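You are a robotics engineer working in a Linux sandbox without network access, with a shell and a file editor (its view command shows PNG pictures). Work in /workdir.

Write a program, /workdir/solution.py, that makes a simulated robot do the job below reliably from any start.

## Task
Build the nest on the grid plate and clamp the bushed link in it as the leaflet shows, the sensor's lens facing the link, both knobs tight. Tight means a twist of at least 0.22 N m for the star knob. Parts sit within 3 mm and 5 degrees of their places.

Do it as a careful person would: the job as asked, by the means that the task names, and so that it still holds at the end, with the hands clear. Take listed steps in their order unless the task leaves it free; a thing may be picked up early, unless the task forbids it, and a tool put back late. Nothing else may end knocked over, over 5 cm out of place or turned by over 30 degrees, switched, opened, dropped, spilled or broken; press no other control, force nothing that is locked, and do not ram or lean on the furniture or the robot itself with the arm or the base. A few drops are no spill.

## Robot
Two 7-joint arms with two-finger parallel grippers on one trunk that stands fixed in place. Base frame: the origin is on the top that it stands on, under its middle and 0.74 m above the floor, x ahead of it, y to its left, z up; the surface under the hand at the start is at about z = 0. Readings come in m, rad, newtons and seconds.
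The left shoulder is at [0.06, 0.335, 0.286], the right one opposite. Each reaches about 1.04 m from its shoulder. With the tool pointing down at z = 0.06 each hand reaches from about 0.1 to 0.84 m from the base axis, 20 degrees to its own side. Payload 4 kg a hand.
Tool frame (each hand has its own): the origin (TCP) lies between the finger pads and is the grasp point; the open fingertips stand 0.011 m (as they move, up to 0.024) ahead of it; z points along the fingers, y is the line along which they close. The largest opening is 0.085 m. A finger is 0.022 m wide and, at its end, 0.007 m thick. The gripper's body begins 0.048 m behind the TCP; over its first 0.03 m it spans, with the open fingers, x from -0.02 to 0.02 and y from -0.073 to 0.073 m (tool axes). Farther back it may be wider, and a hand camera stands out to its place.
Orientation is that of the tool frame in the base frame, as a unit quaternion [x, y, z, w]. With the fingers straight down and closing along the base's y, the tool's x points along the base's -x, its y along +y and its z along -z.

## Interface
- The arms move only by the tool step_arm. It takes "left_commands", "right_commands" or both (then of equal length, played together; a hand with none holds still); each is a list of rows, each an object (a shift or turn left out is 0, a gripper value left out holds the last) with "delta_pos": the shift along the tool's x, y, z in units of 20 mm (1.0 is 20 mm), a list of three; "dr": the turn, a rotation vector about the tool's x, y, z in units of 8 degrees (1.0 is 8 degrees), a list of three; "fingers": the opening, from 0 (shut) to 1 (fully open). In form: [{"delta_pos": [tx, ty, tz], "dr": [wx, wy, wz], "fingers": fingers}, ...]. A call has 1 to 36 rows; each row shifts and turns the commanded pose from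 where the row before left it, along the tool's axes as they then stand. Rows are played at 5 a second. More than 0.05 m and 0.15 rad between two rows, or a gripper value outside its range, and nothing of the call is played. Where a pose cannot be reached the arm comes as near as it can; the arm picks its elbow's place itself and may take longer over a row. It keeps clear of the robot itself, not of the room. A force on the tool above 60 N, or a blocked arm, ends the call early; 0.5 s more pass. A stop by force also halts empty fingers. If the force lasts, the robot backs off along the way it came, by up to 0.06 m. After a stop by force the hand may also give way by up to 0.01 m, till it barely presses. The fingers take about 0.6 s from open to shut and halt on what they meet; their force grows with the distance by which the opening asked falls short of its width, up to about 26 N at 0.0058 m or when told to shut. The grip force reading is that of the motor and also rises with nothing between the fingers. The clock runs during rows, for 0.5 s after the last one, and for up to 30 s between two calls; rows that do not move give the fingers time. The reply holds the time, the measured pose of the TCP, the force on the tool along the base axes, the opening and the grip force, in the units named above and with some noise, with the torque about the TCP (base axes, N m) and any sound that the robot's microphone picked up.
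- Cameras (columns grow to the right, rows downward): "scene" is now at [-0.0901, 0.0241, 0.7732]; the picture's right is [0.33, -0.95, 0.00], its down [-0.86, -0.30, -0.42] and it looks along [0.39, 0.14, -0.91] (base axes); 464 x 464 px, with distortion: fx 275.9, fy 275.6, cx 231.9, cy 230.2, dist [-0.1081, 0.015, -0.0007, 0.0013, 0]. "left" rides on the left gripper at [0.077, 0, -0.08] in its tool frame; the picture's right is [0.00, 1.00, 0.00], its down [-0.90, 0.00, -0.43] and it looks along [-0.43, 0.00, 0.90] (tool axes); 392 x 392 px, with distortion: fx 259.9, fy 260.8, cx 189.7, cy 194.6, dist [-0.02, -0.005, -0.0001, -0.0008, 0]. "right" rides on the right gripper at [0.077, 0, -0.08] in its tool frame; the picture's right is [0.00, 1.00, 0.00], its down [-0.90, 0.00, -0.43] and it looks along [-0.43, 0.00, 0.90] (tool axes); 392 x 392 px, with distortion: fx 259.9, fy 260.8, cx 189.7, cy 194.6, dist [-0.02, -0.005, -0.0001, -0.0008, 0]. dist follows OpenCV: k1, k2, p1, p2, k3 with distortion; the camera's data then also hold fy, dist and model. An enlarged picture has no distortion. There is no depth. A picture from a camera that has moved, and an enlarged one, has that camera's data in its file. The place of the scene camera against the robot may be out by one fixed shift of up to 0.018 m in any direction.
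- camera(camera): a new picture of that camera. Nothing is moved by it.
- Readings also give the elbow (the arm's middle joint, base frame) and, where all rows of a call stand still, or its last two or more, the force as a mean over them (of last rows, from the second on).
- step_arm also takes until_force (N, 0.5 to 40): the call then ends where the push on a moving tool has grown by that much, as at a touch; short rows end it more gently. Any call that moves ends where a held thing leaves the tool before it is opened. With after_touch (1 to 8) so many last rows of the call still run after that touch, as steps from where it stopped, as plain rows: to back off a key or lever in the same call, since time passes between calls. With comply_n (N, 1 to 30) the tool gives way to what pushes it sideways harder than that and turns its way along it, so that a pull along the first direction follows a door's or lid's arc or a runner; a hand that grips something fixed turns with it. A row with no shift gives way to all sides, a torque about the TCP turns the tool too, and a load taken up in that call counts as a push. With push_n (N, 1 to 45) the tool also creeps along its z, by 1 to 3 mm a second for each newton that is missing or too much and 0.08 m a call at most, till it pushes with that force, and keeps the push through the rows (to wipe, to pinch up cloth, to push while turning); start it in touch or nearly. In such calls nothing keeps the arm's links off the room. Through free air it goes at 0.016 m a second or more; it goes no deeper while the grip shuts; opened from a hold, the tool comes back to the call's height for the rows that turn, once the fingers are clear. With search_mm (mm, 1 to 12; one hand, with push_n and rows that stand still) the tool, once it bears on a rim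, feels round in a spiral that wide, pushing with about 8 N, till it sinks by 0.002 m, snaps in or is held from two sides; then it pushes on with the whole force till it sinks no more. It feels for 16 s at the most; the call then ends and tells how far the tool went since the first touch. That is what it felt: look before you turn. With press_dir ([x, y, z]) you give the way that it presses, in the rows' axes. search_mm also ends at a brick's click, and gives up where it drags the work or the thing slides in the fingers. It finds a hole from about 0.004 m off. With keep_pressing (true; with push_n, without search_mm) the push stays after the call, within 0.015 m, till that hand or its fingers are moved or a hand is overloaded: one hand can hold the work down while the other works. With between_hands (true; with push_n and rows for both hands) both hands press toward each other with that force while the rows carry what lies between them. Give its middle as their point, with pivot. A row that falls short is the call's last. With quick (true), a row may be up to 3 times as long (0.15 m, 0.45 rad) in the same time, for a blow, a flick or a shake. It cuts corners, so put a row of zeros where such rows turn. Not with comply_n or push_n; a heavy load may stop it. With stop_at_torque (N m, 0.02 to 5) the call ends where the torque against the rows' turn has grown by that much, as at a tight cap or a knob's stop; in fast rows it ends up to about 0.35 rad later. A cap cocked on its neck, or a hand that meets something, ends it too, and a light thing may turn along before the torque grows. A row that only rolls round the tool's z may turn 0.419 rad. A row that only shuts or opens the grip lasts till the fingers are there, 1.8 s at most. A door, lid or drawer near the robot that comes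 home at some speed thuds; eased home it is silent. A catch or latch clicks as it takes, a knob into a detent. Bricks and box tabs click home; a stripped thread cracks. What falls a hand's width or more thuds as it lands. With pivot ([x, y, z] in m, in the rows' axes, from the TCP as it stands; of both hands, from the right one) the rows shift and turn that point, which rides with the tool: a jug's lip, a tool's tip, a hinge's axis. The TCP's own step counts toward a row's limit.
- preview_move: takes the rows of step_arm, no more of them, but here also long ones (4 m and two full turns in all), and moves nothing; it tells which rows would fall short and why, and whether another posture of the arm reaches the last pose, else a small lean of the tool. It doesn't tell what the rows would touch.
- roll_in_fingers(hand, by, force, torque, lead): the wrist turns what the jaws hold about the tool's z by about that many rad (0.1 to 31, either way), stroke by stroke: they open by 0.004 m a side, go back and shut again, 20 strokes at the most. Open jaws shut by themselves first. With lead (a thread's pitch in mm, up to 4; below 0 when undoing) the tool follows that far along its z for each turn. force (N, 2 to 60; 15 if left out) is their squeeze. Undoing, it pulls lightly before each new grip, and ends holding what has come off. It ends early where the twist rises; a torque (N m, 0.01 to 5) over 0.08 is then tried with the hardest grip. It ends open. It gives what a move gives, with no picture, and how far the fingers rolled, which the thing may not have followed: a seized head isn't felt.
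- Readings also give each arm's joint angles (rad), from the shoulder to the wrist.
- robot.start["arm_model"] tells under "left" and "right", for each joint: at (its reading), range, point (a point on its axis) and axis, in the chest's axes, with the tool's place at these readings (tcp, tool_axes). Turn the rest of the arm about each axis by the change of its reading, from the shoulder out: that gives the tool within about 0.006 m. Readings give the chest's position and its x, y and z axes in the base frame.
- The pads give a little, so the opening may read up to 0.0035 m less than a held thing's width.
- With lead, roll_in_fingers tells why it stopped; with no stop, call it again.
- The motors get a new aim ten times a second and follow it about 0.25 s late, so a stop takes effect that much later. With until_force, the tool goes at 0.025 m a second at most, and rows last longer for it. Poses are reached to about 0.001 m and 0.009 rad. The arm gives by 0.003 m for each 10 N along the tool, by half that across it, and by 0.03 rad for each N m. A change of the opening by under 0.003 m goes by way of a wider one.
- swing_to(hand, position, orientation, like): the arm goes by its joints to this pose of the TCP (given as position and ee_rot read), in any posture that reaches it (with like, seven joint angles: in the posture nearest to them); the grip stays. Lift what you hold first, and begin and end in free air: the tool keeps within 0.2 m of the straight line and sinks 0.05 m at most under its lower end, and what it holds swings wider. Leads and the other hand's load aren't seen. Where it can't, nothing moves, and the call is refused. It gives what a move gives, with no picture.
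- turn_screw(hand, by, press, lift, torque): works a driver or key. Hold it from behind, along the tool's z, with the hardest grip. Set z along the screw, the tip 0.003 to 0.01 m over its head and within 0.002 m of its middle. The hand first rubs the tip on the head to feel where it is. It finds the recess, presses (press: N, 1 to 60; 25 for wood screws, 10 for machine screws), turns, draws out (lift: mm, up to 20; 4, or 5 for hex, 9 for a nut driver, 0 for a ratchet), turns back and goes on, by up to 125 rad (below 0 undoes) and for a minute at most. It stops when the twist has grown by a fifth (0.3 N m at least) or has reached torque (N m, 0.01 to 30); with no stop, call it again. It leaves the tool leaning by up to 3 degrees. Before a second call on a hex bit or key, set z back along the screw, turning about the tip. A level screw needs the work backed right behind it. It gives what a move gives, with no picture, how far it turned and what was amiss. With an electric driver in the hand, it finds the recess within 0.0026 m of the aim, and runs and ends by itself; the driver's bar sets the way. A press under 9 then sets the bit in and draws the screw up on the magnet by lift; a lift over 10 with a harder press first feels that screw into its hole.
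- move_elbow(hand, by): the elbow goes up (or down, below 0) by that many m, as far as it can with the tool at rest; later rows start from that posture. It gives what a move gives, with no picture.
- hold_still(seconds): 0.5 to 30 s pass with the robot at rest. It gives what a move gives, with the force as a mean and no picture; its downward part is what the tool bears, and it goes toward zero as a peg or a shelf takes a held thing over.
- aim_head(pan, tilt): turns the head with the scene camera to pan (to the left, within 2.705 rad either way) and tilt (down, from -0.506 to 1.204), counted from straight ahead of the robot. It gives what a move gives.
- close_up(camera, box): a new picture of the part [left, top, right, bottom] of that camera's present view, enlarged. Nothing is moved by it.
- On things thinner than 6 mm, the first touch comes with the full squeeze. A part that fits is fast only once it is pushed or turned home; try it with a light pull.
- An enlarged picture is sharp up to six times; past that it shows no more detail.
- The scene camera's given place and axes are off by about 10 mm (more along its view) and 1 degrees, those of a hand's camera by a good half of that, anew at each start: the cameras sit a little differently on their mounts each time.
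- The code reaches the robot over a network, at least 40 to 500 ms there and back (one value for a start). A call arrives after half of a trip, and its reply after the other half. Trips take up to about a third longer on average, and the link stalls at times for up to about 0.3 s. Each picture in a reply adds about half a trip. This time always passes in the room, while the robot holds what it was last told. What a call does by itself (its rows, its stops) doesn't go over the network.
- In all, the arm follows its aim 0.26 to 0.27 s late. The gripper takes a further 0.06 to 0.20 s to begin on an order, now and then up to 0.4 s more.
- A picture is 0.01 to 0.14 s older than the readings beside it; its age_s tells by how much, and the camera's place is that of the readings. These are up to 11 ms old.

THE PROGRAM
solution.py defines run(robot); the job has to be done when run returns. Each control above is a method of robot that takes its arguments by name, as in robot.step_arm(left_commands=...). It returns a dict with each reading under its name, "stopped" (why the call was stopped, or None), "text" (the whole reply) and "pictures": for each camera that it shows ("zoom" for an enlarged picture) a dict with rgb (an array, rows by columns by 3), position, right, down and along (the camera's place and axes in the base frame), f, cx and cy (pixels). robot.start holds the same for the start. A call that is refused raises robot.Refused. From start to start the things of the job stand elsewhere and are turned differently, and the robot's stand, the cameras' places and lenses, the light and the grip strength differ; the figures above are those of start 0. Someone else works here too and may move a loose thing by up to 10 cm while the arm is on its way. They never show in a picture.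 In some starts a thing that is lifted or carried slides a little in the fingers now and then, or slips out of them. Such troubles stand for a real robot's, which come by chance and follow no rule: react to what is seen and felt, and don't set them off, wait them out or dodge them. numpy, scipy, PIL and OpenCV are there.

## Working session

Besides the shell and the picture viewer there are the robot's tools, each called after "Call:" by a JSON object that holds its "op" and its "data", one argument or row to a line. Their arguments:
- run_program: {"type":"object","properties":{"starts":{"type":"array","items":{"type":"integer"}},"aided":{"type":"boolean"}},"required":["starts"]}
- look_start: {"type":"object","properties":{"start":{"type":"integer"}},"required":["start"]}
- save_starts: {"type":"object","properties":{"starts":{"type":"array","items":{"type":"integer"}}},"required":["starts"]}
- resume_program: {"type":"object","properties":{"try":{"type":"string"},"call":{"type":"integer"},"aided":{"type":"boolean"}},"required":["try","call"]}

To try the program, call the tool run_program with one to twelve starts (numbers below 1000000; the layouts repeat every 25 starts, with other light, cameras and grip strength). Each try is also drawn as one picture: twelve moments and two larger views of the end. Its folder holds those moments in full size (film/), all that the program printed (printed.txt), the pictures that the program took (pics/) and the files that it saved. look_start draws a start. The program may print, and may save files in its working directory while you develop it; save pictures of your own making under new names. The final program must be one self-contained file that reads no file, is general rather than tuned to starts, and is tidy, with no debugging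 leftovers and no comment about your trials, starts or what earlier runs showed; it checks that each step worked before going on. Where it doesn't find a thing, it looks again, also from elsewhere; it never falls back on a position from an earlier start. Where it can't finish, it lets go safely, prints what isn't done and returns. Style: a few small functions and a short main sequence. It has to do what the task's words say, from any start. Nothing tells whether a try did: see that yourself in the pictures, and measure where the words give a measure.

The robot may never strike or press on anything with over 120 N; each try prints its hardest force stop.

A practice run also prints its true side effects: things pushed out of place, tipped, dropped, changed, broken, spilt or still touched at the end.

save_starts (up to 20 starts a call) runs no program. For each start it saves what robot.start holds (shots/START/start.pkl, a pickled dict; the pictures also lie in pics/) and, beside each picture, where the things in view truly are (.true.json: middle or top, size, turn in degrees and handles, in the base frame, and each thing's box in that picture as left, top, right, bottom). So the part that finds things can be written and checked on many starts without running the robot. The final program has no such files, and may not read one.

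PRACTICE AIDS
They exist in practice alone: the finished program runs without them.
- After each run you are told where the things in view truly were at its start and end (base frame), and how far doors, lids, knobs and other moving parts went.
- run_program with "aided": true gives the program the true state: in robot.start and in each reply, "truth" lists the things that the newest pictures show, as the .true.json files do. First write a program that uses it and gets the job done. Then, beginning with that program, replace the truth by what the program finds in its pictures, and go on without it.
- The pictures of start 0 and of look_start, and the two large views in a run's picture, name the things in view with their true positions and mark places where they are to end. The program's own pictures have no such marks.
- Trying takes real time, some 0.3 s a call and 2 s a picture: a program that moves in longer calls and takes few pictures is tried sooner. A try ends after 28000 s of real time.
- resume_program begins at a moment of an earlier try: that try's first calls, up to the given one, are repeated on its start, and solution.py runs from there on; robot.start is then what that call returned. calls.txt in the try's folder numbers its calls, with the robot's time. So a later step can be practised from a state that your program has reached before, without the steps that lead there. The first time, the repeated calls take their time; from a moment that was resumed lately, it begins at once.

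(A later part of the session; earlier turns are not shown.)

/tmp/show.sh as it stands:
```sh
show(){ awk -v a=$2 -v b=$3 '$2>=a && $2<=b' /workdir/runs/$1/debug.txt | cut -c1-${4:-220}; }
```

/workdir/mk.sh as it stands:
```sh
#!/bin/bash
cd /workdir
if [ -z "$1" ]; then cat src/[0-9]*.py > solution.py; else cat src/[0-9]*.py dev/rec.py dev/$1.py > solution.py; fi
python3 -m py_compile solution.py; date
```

```bash
cd /workdir; . /tmp/show.sh; show 033_start73 180 440 200 | grep -v "step_arm {} " | head -150; grep -h "roll_in" runs/033_start*/debug.txt | grep asked | cut -c90-200
```

```text
  187   181  56   travel left [0.156 0.582 0.254] off 0.8 dt 1.4 dq 0.05
  192   181  59 study left [post[112.8 503.7  27. ] l0 h0] ['bush', 'sensor', 'pad']
  192   181  59 > suspects  left []
  195   181  61 < suspects [0.65 sensor[150.9 577.8  23.9] l18 h-145, 0.25 pad[154.6 604.5  20.4] l27 h151]
  195   181  61 > inspect  sensor[150.9 577.8  23.9] l18 h-145
  197   187  61   travel left [0.151 0.579 0.149] off 0.7 dt 5.5 dq 0.03
  201   191  62   travel left [0.083 0.566 0.193] off 0.3 dt 4.6 dq 0.25
  206   191  63   inspected [sensor[154.3 589.   29.8] l0 h-146]
  214   201  63   travel left [0.488 0.346 0.234] off 0.4 dt 9.3 dq 0.01
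  215   201  64 study left [] ['bush', 'pad']
  215   201  64 > suspects  left []
  215   201  64 < suspects []
  218   204  64   travel left [0.255 0.807 0.254] off 0.7 dt 3.7 dq 0.05
  224   204  71 study left [bush[177.2 763.1  17.2] l0 h0] ['pad']
  224   204  71 > suspects  left []
  230   204  75 < suspects [0.79 pad[244.2 724.9  16.8] l178 h111, 0.29 pad[467.9 594.8  20.6] l32 h-28, 0.21 pad[181.1 784.9  21.1] l155 h175, 0.17 pad[154.5 619.1  20. ] l28 h-147]
  230   204  75 > inspect  pad[244.2 724.9  16.8] l178 h111
  232   211  75   travel left [0.246 0.724 0.134] off 0.5 dt 6.2 dq 0.05
  237   218  76   travel left [0.27  0.737 0.13 ] off 0.4 dt 7.4 dq 0.00
  239   218  77   inspected [pad[244.3 725.1  18.4] l178 h-155]
  239   218  77 > inspect  post[176.9 360.3  56.4] l31 h54
  239   218  77   inspected []
  239   218  77 > inspect  post[341.8 106.3  57.8] l32 h16
  239   218  77   inspected []
  239   218  77 > inspect  post[200.8 110.   27.8] l45 h5
  239   218  77   inspected []
  239   218  77 > inspect  post[177.1 365.2  56.3] l39 h64
  239   218  77   inspected []
  239   218  77 > next_plan  pad  0
  241   218  77 < next_plan plan pad[476.8 579.3  19. ] l0 h0 left cost 2.3 hold 1.3 slant 10 w24 open 34
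  241   218  77 > take  plan pad[476.8 579.3  19. ] l0 h0 left cost 2.3 hold 1.3 slant 10 w24 open 34
  245   224  77       #128 swing_to {} [480.1 579.8 120. ] F [-0.1, -0.5, 0.5] open 33.5 Tz -0.02 ff 0.0 j7 0.227 None
  245   225  77       #129 swing_to {} [479.7 579.7  94.9] F [-0.1, 0.7, -0.8] open 33.5 Tz 0.0 ff 0.2 j7 0.223 None
  245   225  77   travel left [0.48  0.58  0.095] off 0.5 dt 3.0 
  245   225  77 > sight  left pad[476.8 579.3  19. ] l0 h0
  246   225  78 study left [] []
  247   225  79     refit 0.79 pad[476.2 578.8  19. ] l0 h0 d [-0.2 -0.   0. ] dh 0.0
  249   229  79       #133 step_arm {'until_force': 5} [479.9 580.1  45.1] F [0.7, -0.9, 0.4] open 33.5 Tz 0.01 ff 0.0 j7 0.22 None
  252   232  79 > see_grip left
  253   232  80     inhand 0.89 [0.2 0.1 0.5] [ 0. -1. -0.]
  253   232  80     inhand 0.90 [-0.2  0.1  1.2] [ 0.1 -0.9 -0. ]
  253   232  80 < see_grip False
  253   232  80 > bring left 
  263   241  80   travel left [0.259 0.199 0.101] off 0.3 dt 8.5 
  263   241  80 > see_grip left
  264   241  81     inhand 0.91 [0.3 0.1 0.2] [ 0.  -1.1 -0. ]
  264   241  81     inhand 0.92 [ 0.5  0.1 -0.1] [ 0.  -1.5 -0. ]
  264   241  81 < see_grip False
  264   241  81 < bring [, True]
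  264   241  81 > press_home left 
  269   246  81       #143 step_arm {'until_force': 6} [258.3 199.6  63.5] F [-0.2, -0.5, 2.6] open 23.5 Tz 0.01 ff 20.8 j7 -0.202 None
  269   246  81 < press_home True
  269   246  81 > settle  left 
  273   249  82 > misfit  pad[254.5 200.6  37.3] l0 h-30  []
  273   249  82     refit 0.91 pad[254.3 200.4  36.5] l0 h-30 d [-0.4  0.3  0.2] dh -0.0
  273   249  82 NOTE A pad is in its place.
  273   249  82 > next_plan  pad  0
  274   249  82 < next_plan plan pad[531.3 555.5  19. ] l0 h0 left cost 3.1 hold 1.4 slant 20 w24 open 34
  274   249  82 > take  plan pad[531.3 555.5  19. ] l0 h0 left cost 3.1 hold 1.4 slant 20 w24 open 34
  276   253  82       #147 swing_to {} [260.  198.3 270.5] F [-0.1, 0.0, -0.5] open 33.9 Tz 0.0 ff 0.1 j7 -0.243 None
  278   255  82       #148 swing_to {} [457.1 299.7 294.1] F [0.0, 0.4, 0.5] open 33.9 Tz 0.0 ff 0.1 j7 -0.494 None
  280   257  82       #149 swing_to {} [532.7 561.6 270.6] F [-0.7, -0.7, 0.6] open 33.9 Tz 0.02 ff 0.0 j7 -0.738 None
  281   260  82       #150 swing_to {} [533.2 561.4  93.6] F [0.5, -1.5, 0.6] open 33.9 Tz 0.0 ff 0.0 j7 -0.651 None
  281   260  82   travel left [0.533 0.562 0.094] off 0.7 dt 10.1 
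  281   260  82 > sight  left pad[531.3 555.5  19. ] l0 h0
  283   260  84     refit 0.75 washer[391.5 548.7  11. ] l0 h0 d [ 2.1 -0.5  0. ] dh 0.0
  283   260  85     refit 0.80 pad[532.7 554.9  19. ] l0 h0 d [ 1.5 -0.6  0. ] dh 0.0
  284   260  86     refit 0.63 pin[421.2 296.7  30. ] l0 h0 d [0.3 1.5 0. ] dh 0.0
  284   260  86 study left [] []
  285   260  87     refit 0.78 pad[532.7 555.1  19. ] l0 h0 d [-0.1  0.2  0. ] dh 0.0
  287   264  87       #157 step_arm {'until_force': 5} [534.4 561.   44.6] F [-0.4, -0.1, 0.4] open 33.9 Tz -0.04 ff 0.0 j7 -0.63 None
  290   267  87 > see_grip left
  291   267  88     inhand 0.81 [-0.   0.1  0.5] [ 0.  -0.6 -0.1]
  291   267  88     inhand 0.87 [-0.7  0.1  1.3] [ 0.  -0.9 -0. ]
  291   267  88 < see_grip False
  291   267  88 > bring left 
  299   275  88   travel left [0.261 0.3   0.101] off 0.5 dt 8.2 
  299   275  88 > see_grip left
  300   275  89     inhand 0.40 [0.4 0.2 0.3] [ 0.2 -0.  -0.3]
  300   275  89     inhand 0.80 [0.1 0.1 2.7] [-0.  -0.9  0. ]
  300   275  89 < see_grip True
  301   276  89   travel left [0.262 0.3   0.104] off 0.4 dt 1.1 
  301   276  89 > see_grip left
  302   276  90     inhand 0.85 [0. 0. 0.] [ 0.  0. -0.]
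  302   276  90     inhand 0.85 [ 0.1  0.  -0. ] [ 0.  0. -0.]
  302   276  90 < see_grip False
  302   276  90 < bring [, True]
  302   276  90 > press_home left 
  306   281  90       #169 step_arm {'until_force': 6} [261.2 300.6  64.2] F [-1.3, -1.7, 2.7] open 24.0 Tz 0.01 ff 21.8 j7 -0.058 None
  306   281  90 < press_home True
  306   281  90 > settle  left 
  309   285  91 > misfit  pad[254.6 300.4  35.9] l0 h-75  []
  309   285  91     refit 0.94 pad[255.1 300.3  36.3] l0 h-75 d [0.2 0.2 0. ] dh -0.0
  309   285  91 NOTE A pad is in its place.
  309   285  91 > next_plan  pad  0
  313   285  91 < next_plan plan pad[244.3 725.1  18.4] l178 h-155 left cost 37.6 hold 5.9 slant 39 w24 open 34
  313   285  91 > take  plan pad[244.3 725.1  18.4] l178 h-155 left cost 37.6 hold 5.9 slant 39 w24 open 34
  316   291  91       #173 swing_to {} [263.  299.8 201.1] F [-1.1, 0.9, -0.4] open 34.0 Tz 0.0 ff 0.0 j7 -0.077 None
  318   294  91       #174 swing_to {} [343.5 453.2 190.5] F [0.7, -0.1, 0.2] open 34.0 Tz 0.01 ff 0.1 j7 -0.552 None
  320   297  91       #175 swing_to {} [227.5 726.9 200.7] F [0.5, -0.4, 0.4] open 34.0 Tz -0.02 ff 0.2 j7 -1.023 None
  321   298  91       #176 swing_to {} [227.7 726.8  80.9] F [-0.9, 0.7, 0.2] open 34.0 Tz 0.01 ff 0.1 j7 -0.784 None
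  321   298  91   travel left [0.228 0.727 0.081] off 0.3 dt 13.8 
  321   298  91 > sight  left pad[244.3 725.1  18.4] l178 h-155
  323   298  93     refit 0.80 washer[388.7 550.   11. ] l0 h0 d [-2.7  1.3  0. ] dh 0.0
  323   298  93     refit 0.61 bush[177.5 762.7  17.2] l0 h0 d [ 0.3 -0.5  0. ] dh 0.0
  323   298  93 study left [] []
  323   298  94     refit 0.74 pad[244.8 725.5  18.3] l180 h172 d [ 0.5  0.5 -0.1] dh 327.7
  326   303  94       #181 step_arm {'until_force': 5} [227.4 727.2  31. ] F [-0.2, 0.7, -0.1] open 34.0 Tz 0.02 ff 0.1 j7 -0.634 None
  328   306  94 > see_grip left
  329   306  95     inhand 0.72 [-0.1  0.1 -0. ] [ 0.  -0.1 -0.1]
  329   306  95     inhand 0.73 [-0.1  0.1  0. ] [ 0.1 -0.2 -0.1]
  329   306  95 < see_grip False
  329   306  95 > bring left 
  329   306  95 NOTE Another go at the pad: the pad cannot be put down as it is held
  329   306  95 > unload  left
  330   306  95 > bring left 
  330   306  95 NOTE While freeing the left hand: the pad cannot be put down as it is held
  330   306  95 > bring left 
  330   306  95 NOTE While freeing the left hand: the pad cannot be put down as it is held
  330   306  95 > bring left 
  339   315  95   travel left [0.061 0.747 0.06 ] off 0.4 dt 9.2 
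  339   315  95 < bring [, False]
  339   315  95 > set_down  left 
  342   318  95       #189 step_arm {'until_force': 3} [ 59.3 747.   29. ] F [0.2, 0.5, 0.1] open 23.8 Tz -0.03 ff 21.8 j7 -2.014 stopped in row 10 (left hand): the force on the tool changed by as muc
  344   321  95 > inspect  pad[ 49.2 735.3  13.9] l90 h6
  347   326  95   travel left [0.051 0.736 0.131] off 0.6 dt 4.6 dq 0.08
  352   334  96   travel left [0.067 0.758 0.128] off 0.3 dt 7.4 dq 0.01
  355   334  97   inspected [pad[ 50.8 732.   11.4] l89 h15]
  355   334  97 > search 
  355   334  97 > next_plan  pad  1
  358   334  97 < next_plan plan pad[ 50.8 732.   11.4] l89 h15 left cost 11.3 hold 2.9 slant 39 w24 open 34
  358   334  97 > take  plan pad[ 50.8 732.   11.4] l89 h15 left cost 11.3 hold 2.9 slant 39 w24 open 34
  365   347  97       #199 swing_to {} [ 29.7 726.7 150. ] F [0.6, 0.1, -0.5] open 33.6 Tz -0.01 ff 0.0 j7 2.32 None
  366   348  97       #200 swing_to {} [ 29.8 726.1  78.1] F [-0.3, 0.1, 0.1] open 33.6 Tz 0.01 ff 0.1 j7 2.471 None
  366   348  97   travel left [0.03  0.726 0.078] off 0.5 dt 7.4 
  366   348  97 > sight  left pad[ 50.8 732.   11.4] l89 h15
  367   348  98 study left [] []
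  367   348  99     refit 0.80 pad[ 51.4 732.4  11.2] l88 h15 d [ 0.6  0.4 -0.2] dh 0.5
  369   352  99       #204 step_arm {'until_force': 5} [ 30.4 727.1  27.6] F [0.2, 0.8, -0.4] open 33.6 Tz 0.01 ff 0.0 j7 2.534 None
  372   356  99 > see_grip left
  372   356 100     inhand 0.85 [-0.1  0.2  0.1] [ 0.   0.1 -0.1]
  372   356 100     inhand 0.84 [-0.4  0.2  0.3] [ 0.1 -0.3 -0.1]
  372   356 100 < see_grip False
  372   356 100 > bring left 
  385   372 100   travel left [0.197 0.237 0.098] off 0.6 dt 16.8 
  385   372 100 > see_grip left
  386   372 101     inhand 0.86 [-0.   0.1 -0. ] [ 0.   0.2 -0.2]
  386   372 101     inhand 0.86 [-0.   0.1  0. ] [ 0.1  0.5 -0.1]
  386   372 101 < see_grip False
  386   372 101 < bring [, True]
: 1.25} [354.6 250.3 120.8] F [-0.4, -1.0, -0.1] open 50.5 Tz 0.02 ff 0.0 j7 1.822 the twist at the wrist rose 
: 1.25} [354.8 149.9 123.3] F [-0.5, -0.1, 0.4] open 50.5 Tz 0.02 ff 0.0 j7 0.656 the twist at the wrist rose t
: 1.25} [354.9 250.1 123.7] F [0.0, 0.6, -0.3] open 50.3 Tz 0.03 ff 0.0 j7 1.744 the twist at the wrist rose to
: 1.25} [354.9 150.1 123.6] F [1.1, 0.5, -0.4] open 53.9 Tz 0.0 ff 0.1 j7 1.717 the twist at the wrist rose to 
: 1.25} [286.8 209.1 124.8] F [0.8, -0.5, -0.2] open 53.5 Tz 0.0 ff 0.1 j7 0.817 the twist at the wrist rose to
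: 1.25} [216.  137.8 122.8] F [-0.5, -0.6, 0.3] open 53.6 Tz 0.01 ff 0.0 j7 1.749 the twist at the wrist rose t
: 1.25} [354.6 199.6 124.5] F [0.1, -0.5, -0.5] open 50.2 Tz -0.03 ff 0.0 j7 -0.354 the twist at the wrist rose
: 1.25} [354.6  99.9 124.1] F [0.1, 0.1, 0.6] open 53.5 Tz -0.01 ff 0.0 j7 0.841 the twist at the wrist rose to
: 1.25} [305.2 300.  121.7] F [0.1, -0.4, 0.4] open 50.4 Tz -0.02 ff 0.1 j7 1.965 the twist at the wrist rose t
: 1.25} [304.7 199.9 121.9] F [0.6, -0.3, 0.4] open 50.2 Tz 0.05 ff 0.0 j7 1.127 the twist at the wrist rose to
: 1.25} [304.7 299.8 123.7] F [0.1, 0.4, 0.6] open 50.9 Tz 0.0 ff 0.1 j7 1.906 the twist at the wrist rose to t
: 1.25} [305.4 199.9 124.1] F [-0.4, 0.4, -0.6] open 50.7 Tz 0.01 ff 0.1 j7 1.719 the twist at the wrist rose t
```

View /workdir/runs/033_start73/film.png

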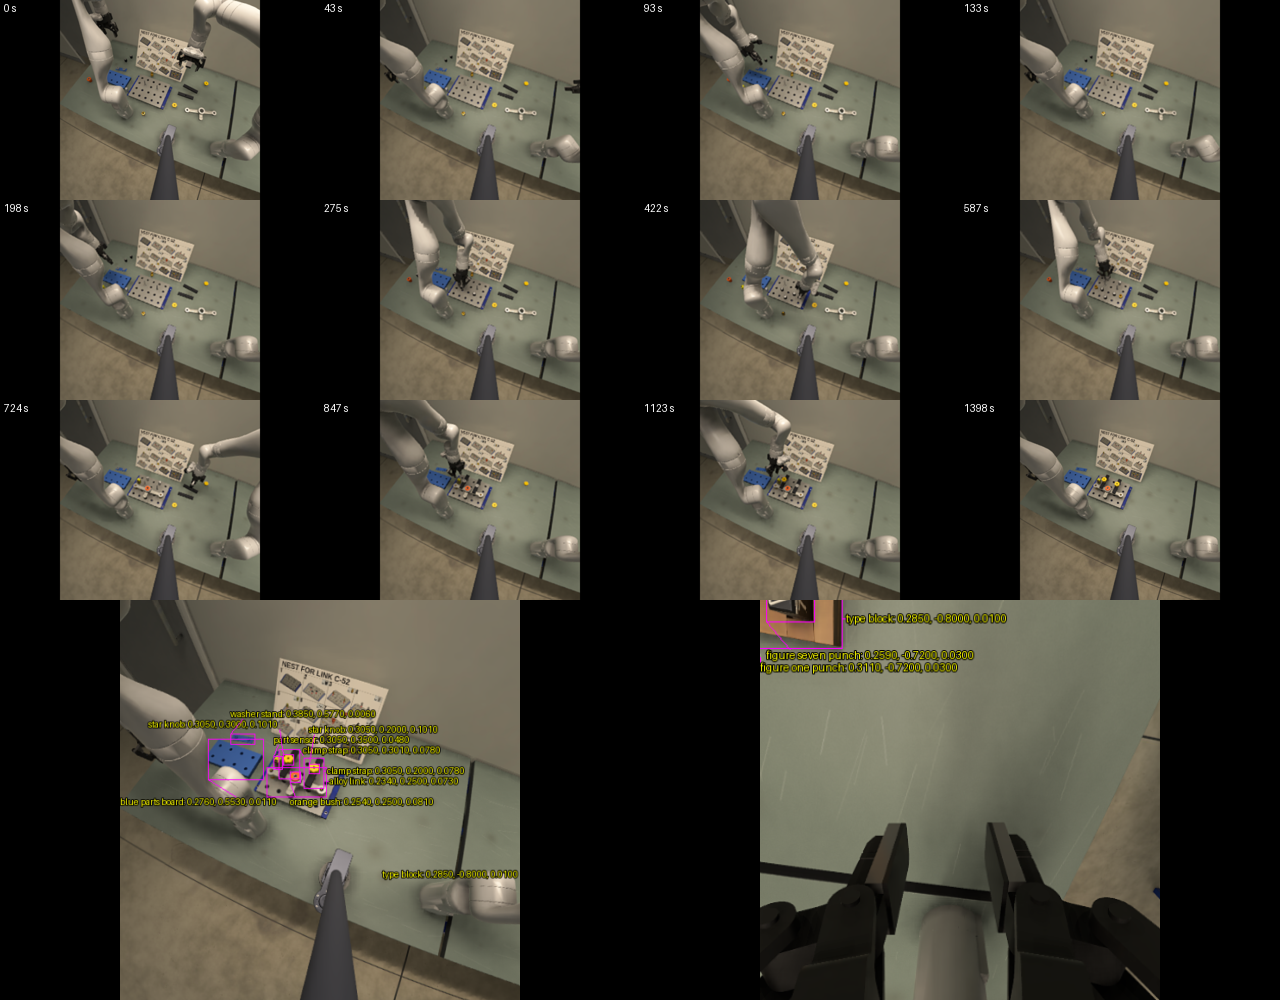

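```bash
cd /workdir; . /tmp/show.sh; show 033_start73 385 450 200 | grep -v "step_arm {} " | head -60; for s in 53 60 63 71 72 73; do awk '/rose to the torque/{f=1;n=0;printf "\n"} /knob bears/{f=0; printf " | n=%d maxF %.1f j7 %s ff %s",n,m,j,ff; m=0} f&&/step_arm/{n++; for(i=1;i<=NF;i++){if($i=="Tz")printf "%s ",$(i+1); if($i=="j7")j=$(i+1); if($i=="ff")ff=$(i+1); if($i=="F"){a=$(i+1);b=$(i+2);gsub(/[\[,]/,"",a);gsub(/[\[,]/,"",b);v=sqrt(a*a+b*b); if(v>m)m=v}}}' runs/033_start$s/debug.txt; done
```

```text
  395   385 102       #221 swing_to {} [273.5 218.1 176.5] F [0.2, 0.3, 0.2] open 34.3 Tz -0.03 ff 0.1 j7 0.752 None
  397   388 102       #222 swing_to {} [421.4 294.5 200.2] F [-0.3, 0.4, 0.2] open 34.3 Tz -0.01 ff 0.2 j7 1.239 None
  398   390 102       #223 swing_to {} [420.7 294.4  92.3] F [0.0, -0.1, 1.5] open 34.3 Tz -0.02 ff 0.1 j7 1.15 None
  398   390 102   travel left [0.421 0.294 0.092] off 0.7 dt 9.2 
  398   390 102 > sight  left pin[421.2 296.7  30. ] l0 h0
  399   390 103 study left [] []
  399   390 104     refit 0.64 pin[420.7 294.7  30. ] l0 h0 d [-0.5 -2.   0. ] dh 0.0
  401   394 104       #227 step_arm {'until_force': 5} [420.5 292.4  42.3] F [0.5, 0.7, 0.8] open 34.3 Tz -0.01 ff 0.1 j7 1.096 None
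  403   397 104 NOTE Another go at the pin: the pin slipped out of the fingers
  403   397 104 > search 
  403   398 104       #230 swing_to {} [421.2 293.3  92. ] F [0.7, -0.6, 0.0] open 0.0 Tz 0.01 ff 16.3 j7 1.134 stopped (left hand): the held thing left the tool; the commanded pose is now the measure
  404   398 104 NOTE Trying another viewpoint: the left arm was held up: stopped (left hand): the held thing left the tool; the commanded pose is now the measured one
  405   400 104   travel left [0.434 0.268 0.221] off 0.6 dt 2.0 dq 0.05
  409   402 108 study left [pin[422.5 296.3  30. ] l0 h0] []
  409   402 108 > suspects  left []
  409   402 108 < suspects []
  409   402 108 > next_plan  pin  1
  409   402 108 < next_plan plan pin[422.5 296.3  30. ] l0 h0 left cost 2.2 hold 0.1 slant 10 w24 open 34
  409   402 108 > take  plan pin[422.5 296.3  30. ] l0 h0 left cost 2.2 hold 0.1 slant 10 w24 open 34
  411   407 108       #239 swing_to {} [422.3 293.2  91.9] F [-0.3, -0.8, 0.7] open 34.2 Tz 0.01 ff 0.1 j7 1.15 None
  411   407 108   travel left [0.422 0.294 0.092] off 0.5 dt 2.0 
  411   407 108 > sight  left pin[422.5 296.3  30. ] l0 h0
  413   407 110     refit 0.80 washer[390.3 545.7  11. ] l0 h0 d [ 1.5 -4.2  0. ] dh 0.0
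  413   407 110 study left [] []
  413   407 111     refit 0.58 pin[421.7 295.   30. ] l0 h0 d [-0.7 -1.3  0. ] dh 0.0
  415   411 111       #244 step_arm {'until_force': 5} [422.5 292.9  43.5] F [-0.3, -0.1, -0.3] open 34.2 Tz 0.02 ff 0.0 j7 1.094 None
  417   414 111 > see_grip left
  418   414 112     inhand 0.67 [-0.6  0.2  0.2] [ 0.1 -1.  -0.1]
  418   414 112     inhand 0.74 [-1.4  0.1  1.1] [ 0.1 -0.8 -0. ]
  418   414 112 < see_grip False
  418   414 112 > bring left 
  422   420 112   travel left [0.255 0.148 0.1  ] off 0.4 dt 5.9 
  422   420 112 > see_grip left
  423   420 113     inhand 0.70 [-0.6  0.2  0.2] [ 0.1 -0.8 -0.1]
  423   420 113     inhand 0.75 [-1.3  0.1  0.9] [ 0.1 -0.3 -0. ]
  423   420 113 < see_grip False
  423   420 113 < bring [, True]
  423   420 113 > press_home left 
  427   425 113       #253 step_arm {'until_force': 6} [254.6 147.2  61.5] F [-1.2, -3.6, 3.3] open 23.8 Tz -0.03 ff 21.7 j7 0.499 None
  427   425 113 < press_home True
  427   425 113 > settle  left 
  430   429 114 > misfit  pin[254.6 149.3  48. ] l0 h0  []
  430   429 114     refit 0.75 pin[254.4 149.5  48.7] l1 h-0 d [-0.3 -0.5  1.5] dh 0.0
  430   429 114 NOTE A pin is in its place.
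  430   429 114 > next_plan  pin  0
  431   429 114 < next_plan plan pin[ 92.6 212.8  30. ] l0 h0 right cost 3.7 hold 1.3 slant 10 w24 open 34
  431   429 114 > take  plan pin[ 92.6 212.8  30. ] l0 h0 right cost 3.7 hold 1.3 slant 10 w24 open 34
  433   432 114       #257 swing_to {} [256.8 148.1 150.2] F [0.3, 0.5, -0.7] open 34.0 Tz 0.03 ff 0.1 j7 0.578 None
  434   434 114       #258 swing_to {} [331.8 271.5 167.1] F [1.1, 0.2, 0.3] open 34.0 Tz -0.03 ff 0.1 j7 0.438 None
  435   436 114       #259 swing_to {} [331.7 421.8 184.4] F [0.1, -0.2, -0.6] open 34.0 Tz 0.01 ff 0.0 j7 0.305 None
  436   438 114       #260 swing_to {} [252.5 552.9 203.2] F [0.2, 0.8, -0.2] open 34.0 Tz 0.03 ff 0.1 j7 0.155 None
  437   441 114       #261 swing_to {} [113.8 628.  222.9] F [-0.6, -0.1, -0.6] open 34.0 Tz 0.01 ff 0.1 j7 0.005 None
  439   444 114       #263 swing_to {} [ 351.3 -553.5  203.9] F [-0.8, -0.2, -0.6] open 33.7 Tz 0.0 ff 0.1 j7 -0.475 None
  441   447 114       #264 swing_to {} [ 488.9 -299.6  175.3] F [-0.3, 0.2, 0.1] open 33.7 Tz -0.02 ff 0.1 j7 -0.922 None
  442   450 114       #265 swing_to {} [403.7  17.2 138.8] F [-0.6, -0.3, -0.4] open 33.7 Tz 0.03 ff 0.1 j7 -1.375 None

0.02 0.02 0.31 0.27 0.2 0.13 0.17 0.15 0.07 0.04 -0.04 -0.11 0.37 0.42 0.37 0.3 0.35 0.36 0.33 0.32 0.61 0.46 0.58 0.5 0.72 0.69  | n=26 maxF 3.5 j7 0.993 ff 30.3
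-0.01 -0.03 0.23 0.21 0.17 0.16 0.03 0.05 0.05 0.03 0.0 0.13 0.47 0.44 0.46 0.45 0.56 0.47 0.48 0.59 0.43 0.68 0.47 0.77  | n=24 maxF 4.3 j7 -0.298 ff 29.4
0.0 0.06 0.41 0.3 0.38 0.29 0.45 0.38 0.39 0.32 0.32 0.27 0.25 0.19 0.14 -0.07 0.0 0.4 0.52 0.43 0.37 0.48 0.6 0.59 0.61 0.58 0.61  | n=27 maxF 6.0 j7 0.944 ff 38.0
-0.02 -0.06 0.2 0.14 0.12 0.0 0.16 0.4 0.28 0.49 0.43 0.57 0.58 0.48 0.57 0.5 0.68 0.68  | n=18 maxF 3.7 j7 0.642 ff 31.9
-0.01 -0.07 0.33 0.29 0.29 0.14 0.2 0.22 0.11 0.13 -0.03 -0.01 0.32 0.36 0.45 0.45 0.34 0.48 0.5 0.53 0.58 0.55 0.52 0.56 0.66 0.63  | n=26 maxF 4.0 j7 -0.012 ff 26.7
0.0 0.06 0.25 0.2 0.17 0.06 0.09 0.04 0.05 0.1 0.38 0.38 0.35 0.37 0.47 0.3 0.44 0.61 0.64 0.65 0.48 0.64  | n=22 maxF 3.5 j7 0.885 ff 27.6
0.04 -0.08 0.43 0.33 0.46 0.43 0.48 0.38 0.35 0.36 0.28 0.21 0.1 0.04 0.02 -0.14 0.45 0.54 0.5 0.57 0.57 0.59 0.51 0.58 0.61 0.61  | n=26 maxF 6.4 j7 0.627 ff 38.9
0.04 0.0 0.22 0.24 0.13 0.02 0.01 0.35 0.28 0.48 0.3 0.31 0.39 0.3 0.35 0.4 0.6 0.65 0.59 0.21 0.4 0.52 0.6 0.83 0.88  | n=25 maxF 3.8 j7 -0.075 ff 41.3
0.03 -0.02 0.27 0.23 0.24 0.22 0.17 0.05 0.05 -0.02 -0.06 0.0 0.37 0.3 0.42 0.32 0.51 0.33 0.52 0.49 0.32 0.49 0.61 0.64 0.47 0.63 0.69  | n=27 maxF 4.2 j7 1.21 ff 32.4
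-0.01 0.04 0.28 0.15 0.19 0.12 0.1 0.07 0.06 -0.01 -0.05 0.15 0.3 0.41 0.43 0.5 0.51 0.56 0.44 0.43 0.59 0.42 0.6 0.69 0.64  | n=25 maxF 3.2 j7 0.283 ff 31.7
0.01 0.06 0.27 0.21 0.17 0.19 0.14 0.11 0.1 0.02 -0.02 0.15 0.4 0.41 0.35 0.4 0.37 0.54 0.5 0.41 0.55 0.57 0.53 0.34 0.46 0.4 0.38 0.37 0.34 0.34 0.3 0.24 0.21 0.19 0.18 0.19 0.14 0.13 0.07 0.08 -0.06 -0.05 0.18 0.51 0.63 0.5 0.49 0.43 0.4 0.37 0.41 0.3  | n=52 maxF 6.1 j7 1.777 ff 22.0
-0.01 0.0 0.27 0.23 0.22 0.16 0.03 0.08 0.07 -0.03 -0.02 0.15 0.36 0.42 0.38 0.48 0.47 0.35 0.35 0.6 0.48 0.47 0.51 0.45 0.46 0.43 0.42 0.4 0.33 0.33 0.3 0.23 0.25 0.24 0.2 0.19 0.19 0.11 0.07 0.08 0.07 0.0 0.01 0.31 0.42 0.52 0.5 0.48 0.41 0.49 0.43 0.39  | n=52 maxF 4.5 j7 1.585 ff 22.0
```

```bash
cd /workdir; ./mk.sh; awk 'length>120' solution.py | wc -l; grep -nEi "debug|dbg|pickle|open\(|truth|trial|start [0-9]|run [0-9]|TODO|print\(" solution.py; cat src/50_room.py src/55_calib.py src/65_search.py
```

```text
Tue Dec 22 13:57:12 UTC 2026
0
980:    print(text, flush=True)


# ---------------------------------------------------------------- finding the fixed things

def level_grid(middle, half, step, z):
    """A square of points at one height; the first index runs along x."""
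    ticks = np.arange(-half, half + step / 2, step)
    x, y = np.meshgrid(middle[0] + ticks, middle[1] + ticks, indexing="ij")
    return np.stack([x, y, np.full(x.shape, z)], -1)


def find_plate(view, middle, half, yaws):
    """The plate's rough pose from the pattern of dark holes, and how clear that pattern is."""
    step = 2.5 * MM
    points = level_grid(middle, half + 0.14, step, PLATE_TOP)
    grey = np.log(sample(view.rgb, view.project(points)).mean(-1) + 10)
    around = np.min([np.roll(ndimage.gaussian_filter(grey, 1.2), (round(7 * np.cos(a)), round(7 * np.sin(a))), (0, 1))
                     for a in np.arange(8) * np.pi / 4], 0)
    dark = np.clip(around - ndimage.gaussian_filter(grey, 1.2), 0, 0.4) * view.inside(view.project(points))
    dark = ndimage.gaussian_filter(ndimage.maximum_filter(dark, 2), 0.7) / 0.4
    rim, best = int(0.14 / step), (0, None)
    for yaw in yaws:
        offsets = np.round(place(turn("z", yaw), np.c_[HOLES, np.zeros(len(HOLES))] * MM) / step).astype(int)
        score = sum(dark[rim + i:i - rim, rim + j:j - rim] for i, j, _ in offsets) / len(HOLES)
        i, j = np.unravel_index(score.argmax(), score.shape)
        if score[i, j] > best[0]:
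            best = score[i, j], shift(*points[rim + i, rim + j]) @ turn("z", yaw)
    return best[1], best[0]


def find_leaflet(view, plate):
    """The leaflet leans behind the plate, facing it; its pose is that of its lower edge."""
    foot = plate @ shift(0.22, 0, -PLATE_TOP)
    poses = [foot @ turn("z", yaw) @ turn("y", LEAFLET_LEAN) for yaw in range(-8, 9, 2)]
    pose = scan(SHAPES["leaflet"], poses, [view], lattice(0.13, 5 * MM), 5 * MM)[0][1]
    return fit(SHAPES["leaflet"], pose, [view], level(0.01, 0.03), 2 * COARSE)


def find_room(cell):
    """Finds the plate and its surroundings, roughly, before the cameras are calibrated."""
    for view in (View(cell.robot.start["pictures"]["scene"]), None):
        if view is None:
            for arm in cell.arms:
                arm.park()
            view = cell.look()
        pose, clarity = find_plate(view, (0.3, 0.1), 0.4, range(-90, 90, 2))
        if clarity > 0.35:
            cell.plate = Thing("plate", fit(SHAPES["plate"], pose, [view], level(0.005, 0.03), 1.5 * COARSE)[0])
            map_room(cell, view, margin=0.02)
            return
    raise Trouble("the grid plate is not in sight")


def map_room(cell, view, margin=0.0):
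    """Notes the plate with its studs, the leaflet and the wall behind it as obstacles."""
    plate = cell.plate.pose
    leaflet = find_leaflet(view, plate)[0] @ shift(-margin)
    wall = plate @ shift(local(plate, leaflet[:3, 3])[0] + LEAFLET_DEPTH)
    cell.room = [cell.plate, Thing("leaflet", leaflet), Thing("slab", wall)]
    cell.room += [Thing("stud", plate @ shift(x * MM, y * MM)) for x, y in STUDS]


# ---------------------------------------------------------------- calibration on the plate

def viewpoints(arm, target, yaws, tilts, distances, aside=0.0):
    """Tool poses that aim the camera at the target, with (yaw, tilt, distance) of each.

    At yaw 0 the camera is on the side away from the shoulder; at tilt 25 it looks straight down.
    """
    outward = np.degrees(np.arctan2(*(target - arm.linkage.points[0])[1::-1]))
    choices = np.array([(yaw, tilt, distance) for yaw in yaws for tilt in tilts for distance in distances])
    poses = []
    for yaw, tilt, distance in choices:
        pose = turn("z", outward + 180 + yaw) @ DOWN @ turn("y", tilt)
        pose[:3, 3] = target - place(pose @ CAMERA, np.array([aside, -0.08 * distance, distance]))
        poses.append(pose)
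    return np.array(poses), choices


def take_viewpoint(arm, poses, costs):
    """Goes to the cheapest of the poses that the arm can take with ease and room."""
    joints, reached = arm.linkage.solve(poses)
    costs = costs + strain(joints) + 0.3 * np.abs(joints - arm.joints).max(1) + failure_costs(arm, poses)
    balls = gripper_balls(FULL_OPENING)
    high = (carried(balls, poses) @ (0, 0, 1, -1)).min(1) > CRUISE
    order = [i for i in np.argsort(costs) if reached[i] and high[i] and costs[i] < 25][:100]
    if order:
        for i in np.array(order)[arm.gaps(joints[order], balls).min(1) > 0.02][:3]:
            try:
                arm.other.park()
                arm.travel(poses[i], joints[i])
                if arm.opening < 0.9 * FULL_OPENING:
                    arm.set_fingers(FULL_OPENING)
                return True
            except Trouble as trouble:
                note(f"Trying another viewpoint: {trouble}")
    return False


def failure_costs(arm, poses):
    """Costs that steer the arm away from tool poses like those that did not work."""
    costs = np.zeros(len(poses))
    for failure in arm.failures:
        turned = np.sum((poses[:, :3, :3] - failure[:3, :3]) ** 2, (1, 2)) / 2
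        nearness = np.exp(-np.sum((poses[:, :3, 3] - failure[:3, 3]) ** 2, 1) / 0.08 ** 2)
        costs += nearness * (2 + 4 * np.exp(-turned / 0.5 ** 2))
    return costs


def fit_mount(views, mount, plate, plate_spreads, reaches):
    """Fits the camera's mount and the plate's pose to the holes in all the views."""
    def poses_of(numbers):
        return plate @ nudge(numbers[6:]), [view.given @ mount @ nudge(numbers[:6]) for view in views]

    numbers, share = adjust(SHAPES["plate"], views, poses_of, [0.012] * 3 + [0.015] * 3 + plate_spreads, reaches)
    pose, cameras = poses_of(numbers)
    for view, camera in zip(views, cameras):
        view.pose = camera
    return mount @ nudge(numbers[:6]), pose, share


CALIBRATION_VIEWS = [(-100, 20, 0.34, 0), (-105, -12, 0.22, 0.06), (0, 40, 0.25, -0.08), (0, 10, 0.2, 0.08),
                     (105, 0, 0.2, -0.06), (100, 30, 0.27, 0.08)]


def calibrate(arm, spread):
    """Looks at the plate from several sides to learn how the hand's camera sits."""
    cell, views = arm.cell, []
    arm.other.park()
    plate = cell.plate.pose
    sense = 1 if arm.joints[6] * arm.linkage.tool[2, 2] * arm.linkage.axes[6, 2] > 0 else -1
    for yaw, tilt, distance, aside in CALIBRATION_VIEWS:
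        poses, choices = viewpoints(arm, plate[:3, 3], sense * yaw + np.arange(-60, 61, 15),
                                    tilt + np.arange(-30, 31, 10), [distance, distance + 0.05], aside)
        if not take_viewpoint(arm, poses, np.sum(((choices - (sense * yaw, tilt, distance)) / (20, 10, 0.05)) ** 2, 1)):
            continue
        view = arm.look()
        seen = sight_plate(cell, view)
        if seen is not None:
            views.append((view, seen))
            plate = seen if len(views) == 1 else plate
    if len(views) < 4:
        raise Trouble(f"the {arm.side} camera did not see the plate well")
    solve_mount(cell, arm, views, spread)


def solve_mount(cell, camera, sightings, spread):
    """Finds the mount for which all sightings tell of one plate, then refines it on the edges."""
    holes = np.c_[GRID, np.zeros(len(GRID))] * MM
    plate_spreads = np.array([spread, spread, min(spread, MM), 0, 0, 2 * spread])
    spreads = np.r_[[0.012] * 3, [0.015] * 3, plate_spreads + 1e-6]

    def misses(numbers):
        mount, plate = nudge(numbers[:6]), cell.plate.pose @ nudge(numbers[6:])
        return np.concatenate([numbers / spreads] + [
            (view.project(place(plate, holes), view.given @ mount) - view.project(place(seen, holes))).ravel()
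            for view, seen in sightings])

    numbers = least_squares(misses, np.zeros(12), loss="soft_l1", x_scale=spreads).x
    views = [view for view, _ in sightings]
    camera.mount, cell.plate.pose, share = fit_mount(
        views, nudge(numbers[:6]), cell.plate.pose @ nudge(numbers[6:]), list(plate_spreads), FINE)
    if share < 0.55:
        raise Trouble("a camera could not be calibrated")
    top = place(cell.plate.pose, lattice(0.09, 0.01))
    camera.white = np.median(np.vstack([sample(view.rgb, view.project(top[view.sees(top)])) for view in views]), 0)


def sight_plate(cell, view):
    """Where the view alone puts the plate; None if it does not show it clearly."""
    plate = cell.plate.pose
    rough, clarity = find_plate(view, plate[:2, 3], 0.06, heading(plate) + np.arange(-4, 5))
    if clarity < 0.4:
        return None
    return fit(SHAPES["plate"], rough, [view], [0.005, 0.005, 0.012, 0.015, 0.015, 0.03], WIDE)[0]


def calibrate_scene(cell):
    view = cell.look(cell.plate.pose[:3, 3], 0.2)
    seen = sight_plate(cell, view)
    if seen is None:
        raise Trouble("the scene camera did not see the plate well")
    solve_mount(cell, cell, [(view, seen)], 0.0)


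def get_bearings(cell):
    """Finds the plate and the room, and calibrates all three cameras on the plate."""
    left, right = cell.arms
    find_room(cell)
    calibrate(right, 0.03)
    right.park()
    calibrate_scene(cell)
    map_room(cell, cell.look())
    calibrate(left, MM)


# ---------------------------------------------------------------- keeping track of the loose things

def close_up(camera, thing):
    return camera.look(thing.middle, thing.shape.radius + 0.012)


def confirm(cell, camera, view):
    """Checks the loose things that a view shows: updates their poses, forgets those that are gone."""
    for part in [part for part in cell.parts if not part.placed]:
        view.things = [thing for thing in cell.obstacles() if thing is not part]
        if part.upright and KINDS[part.kind].tint != "blue" and not grounded(cell, part):
            cell.lose(part)
            continue
        if view.scale(part.middle) < 500 or in_sight(view, part) < (0.35 if part.kind == "board" else 0.7):
            continue
        share, seen = refit(cell, part, [view], 2 * MM if part.upright else 0.5 * MM)
        doubtful = share < SURE or apart(seen.pose, part.pose) > 3 * MM or not filled([view], seen)
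        if doubtful and part.shape.radius < 0.1:
            share, seen = refit(cell, part, [close_up(camera, part)], 3 * MM if part.upright else 0.5 * MM)
        if share < FAINT:
            note(f"The {part.kind} is no longer where it was.")
            cell.lose(part)
        elif part.upright and share > SURE and (doubtful or seen.sharpness > part.sharpness):
            part.pose, part.sharpness = seen.pose, seen.sharpness


def study(cell, camera, view):
    """Checks the known things against a view, then looks in it for missing ones that stand upright."""
    confirm(cell, camera, view)
    for kinds in (["board"], ["stand"], ["link", "strap"], ["bush", "knob", "sensor", "pin", "pad", "washer", "post"]):
        readings = [recognise(cell, [view], kind, seed, True)
                    for kind in kinds if kind in cell.missing() for seed in seeds(cell, view, kind)]
        for share, thing in sorted(filter(None, readings), key=lambda reading: -reading.share):
            view.things = cell.obstacles()
            if share > LIKELY and thing.kind in cell.missing() and plausible(cell, [view], thing):
                if thing.shape.radius < 0.1:
                    share, thing = refit(cell, thing, [close_up(camera, thing)], 2 * MM, COARSE[1:])
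                if share > (LIKELY if thing.kind == "stand" else SURE):
                    cell.parts.append(thing)


def vantage(cell, target, distance, unlike=None):
    """Brings a hand's camera to where it sees round the target, from another side than unlike."""
    spots = target + 0.1 * distance * np.array([(x, y, 0.5) for x, y in ((0, 0), (1, 0), (-1, 0), (0, 1), (0, -1))])
    others = [thing for thing in cell.obstacles() if np.linalg.norm(thing.middle - target) > 0.01]
    effort = lambda arm: abs(np.linalg.norm(target - arm.linkage.points[0]) - 0.4) + 0.2 * arm.parked
    for arm in sorted(cell.arms, key=effort):
        poses, choices = viewpoints(arm, target, range(-180, 180, 20), (-15, 0, 15, 30), (distance, distance + 0.06))
        eyes = (poses @ CAMERA)[:, :3, 3]
        hidden = np.mean([np.any([thing.hides(eyes, spot) for thing in others], 0) for spot in spots], 0)
        costs = 10 * hidden + (choices[:, 1] / 20) ** 2 + 15 * (choices[:, 2] - distance)
        if unlike is not None:
            costs += 10 * ramp(unit(eyes - target) @ unit(unlike - target), 0.6, 1)
        if take_viewpoint(arm, poses, costs):
            return arm
    return None


def two_views(cell, target, reach):
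    """Close views of a place from two sides, as far as the arms can get there."""
    views = []
    for _ in range(2):
        arm = vantage(cell, target, 0.16 + reach, views[0].eye if views else None)
        if arm:
            views.append(arm.look(target, reach))
    return views


def inspect(cell, guess):
    """Looks closely at what may be a thing in any attitude, and notes it if it is."""
    if guess.kind not in cell.missing() or embedded(cell, guess):
        return
    views = two_views(cell, guess.middle, guess.shape.radius + 0.025)
    if len(views) < 2:
        return
    readings = [refit(cell, guess, views, 5 * MM, WIDE)] * (not guess.upright)
    for kind in sorted(cell.missing(), key=lambda kind: kind != guess.kind):
        if KINDS[kind].tint == KINDS[guess.kind].tint:
            readings += [recognise(cell, views, kind, guess.middle, upright) for upright in {True, guess.upright}]
    readings = [reading for reading in readings if reading and plausible(cell, views, reading.thing)]
    best = max(readings, key=lambda reading: reading.share + 0.04 * reading.thing.upright, default=None)
    if best and best.share > LIKELY:
        cell.parts.append(best.thing)


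def suspects(cell, camera, views):
    """Readings of the views' unexplained patches as missing things in any attitude, the best first."""
    readings = []
    for kind in sorted(cell.missing(), key=lambda kind: len(attitudes(kind, False))):
        patches, tried = [(view, seed) for view in views for seed in seeds(cell, view, kind)[:4]], []
        for view, seed in patches:
            explained = any(share > SURE and thing.hides(seed[None], view.eye, -5 * MM)[0] for share, thing in readings)
            if explained or sum(np.linalg.norm(seed - other) < 0.02 for other in tried) > 1:
                continue
            tried.append(seed)
            reading = recognise(cell, [view], kind, seed, KINDS[kind].tint == "blue")
            if reading and reading.share > LIKELY:
                readings.append(refit(cell, reading.thing, [close_up(camera, reading.thing)], 3 * MM))
    return sorted(readings, key=lambda reading: -reading.share)


def trail_views(cell, trails):
    """Views of the places where things got lost."""
    for trail in trails:
        arm = vantage(cell, trail * (1, 1, 0) + 0.02 * UP, 0.3)
        if arm:
            yield arm, [arm.look()]


def bench_views(cell, distance, overview, most):
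    """Views that cover the bench: an overview in tiles, then the hands' views of what it leaves out."""
    points = bench_points(cell, 0.03).reshape(-1, 3) + 0.015 * UP
    spans = np.linalg.norm(points[:, None] - points, axis=-1)
    unseen = np.exp(-np.sum((local(cell.plate.pose, points)[:, :2] / (0.4, 0.7)) ** 2, 1))
    for count in range(most):
        if overview and count == 0:
            for arm in cell.arms:
                arm.park()
            camera, views = cell, [cell.look(place(cell.plate.pose, np.array([x, y, -0.02])), 0.22)
                                   for y in (0.42, 0.15, -0.15, -0.42) for x in (0.17, -0.15)]
        else:
            unseen *= clearance(np.c_[points, 0 * unseen][:, None], cell.obstacles()).min(1) > 0.01
            gains = np.exp(-(spans / (0.35 * distance)) ** 2) @ unseen
            if gains.max() < 1:
                return
            unseen[spans[gains.argmax()] < 0.2 * distance] = 0
            camera = vantage(cell, points[gains.argmax()], distance)
            views = [camera.look()] if camera else []
        yield camera, views
        for view in views:
            view.things = cell.fixtures + cell.room
            unseen[view.sees(points, 0.01) & view.sees(points + 0.03 * UP, 0.01)] = 0


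def search(cell):
    """Looks for the missing things: where they got lost, all over the bench, then from closer."""
    trails, cell.trails = cell.trails, []
    for sweep in (trail_views(cell, trails), bench_views(cell, 0.34, True, 9), bench_views(cell, 0.26, False, 22)):
        doubts = []
        for camera, views in sweep if cell.missing() else ():
            for view in views:
                study(cell, camera, view)
            readings = suspects(cell, camera, views)
            doubts += [reading for reading in readings if FAINT < reading.share < SURE]
            for reading in readings:
                if reading.share >= SURE:
                    inspect(cell, reading.thing)
            if not cell.missing():
                break
        for reading in sorted(doubts, key=lambda reading: -reading.share)[:4]:
            inspect(cell, reading.thing)
    cell.trails = []
```

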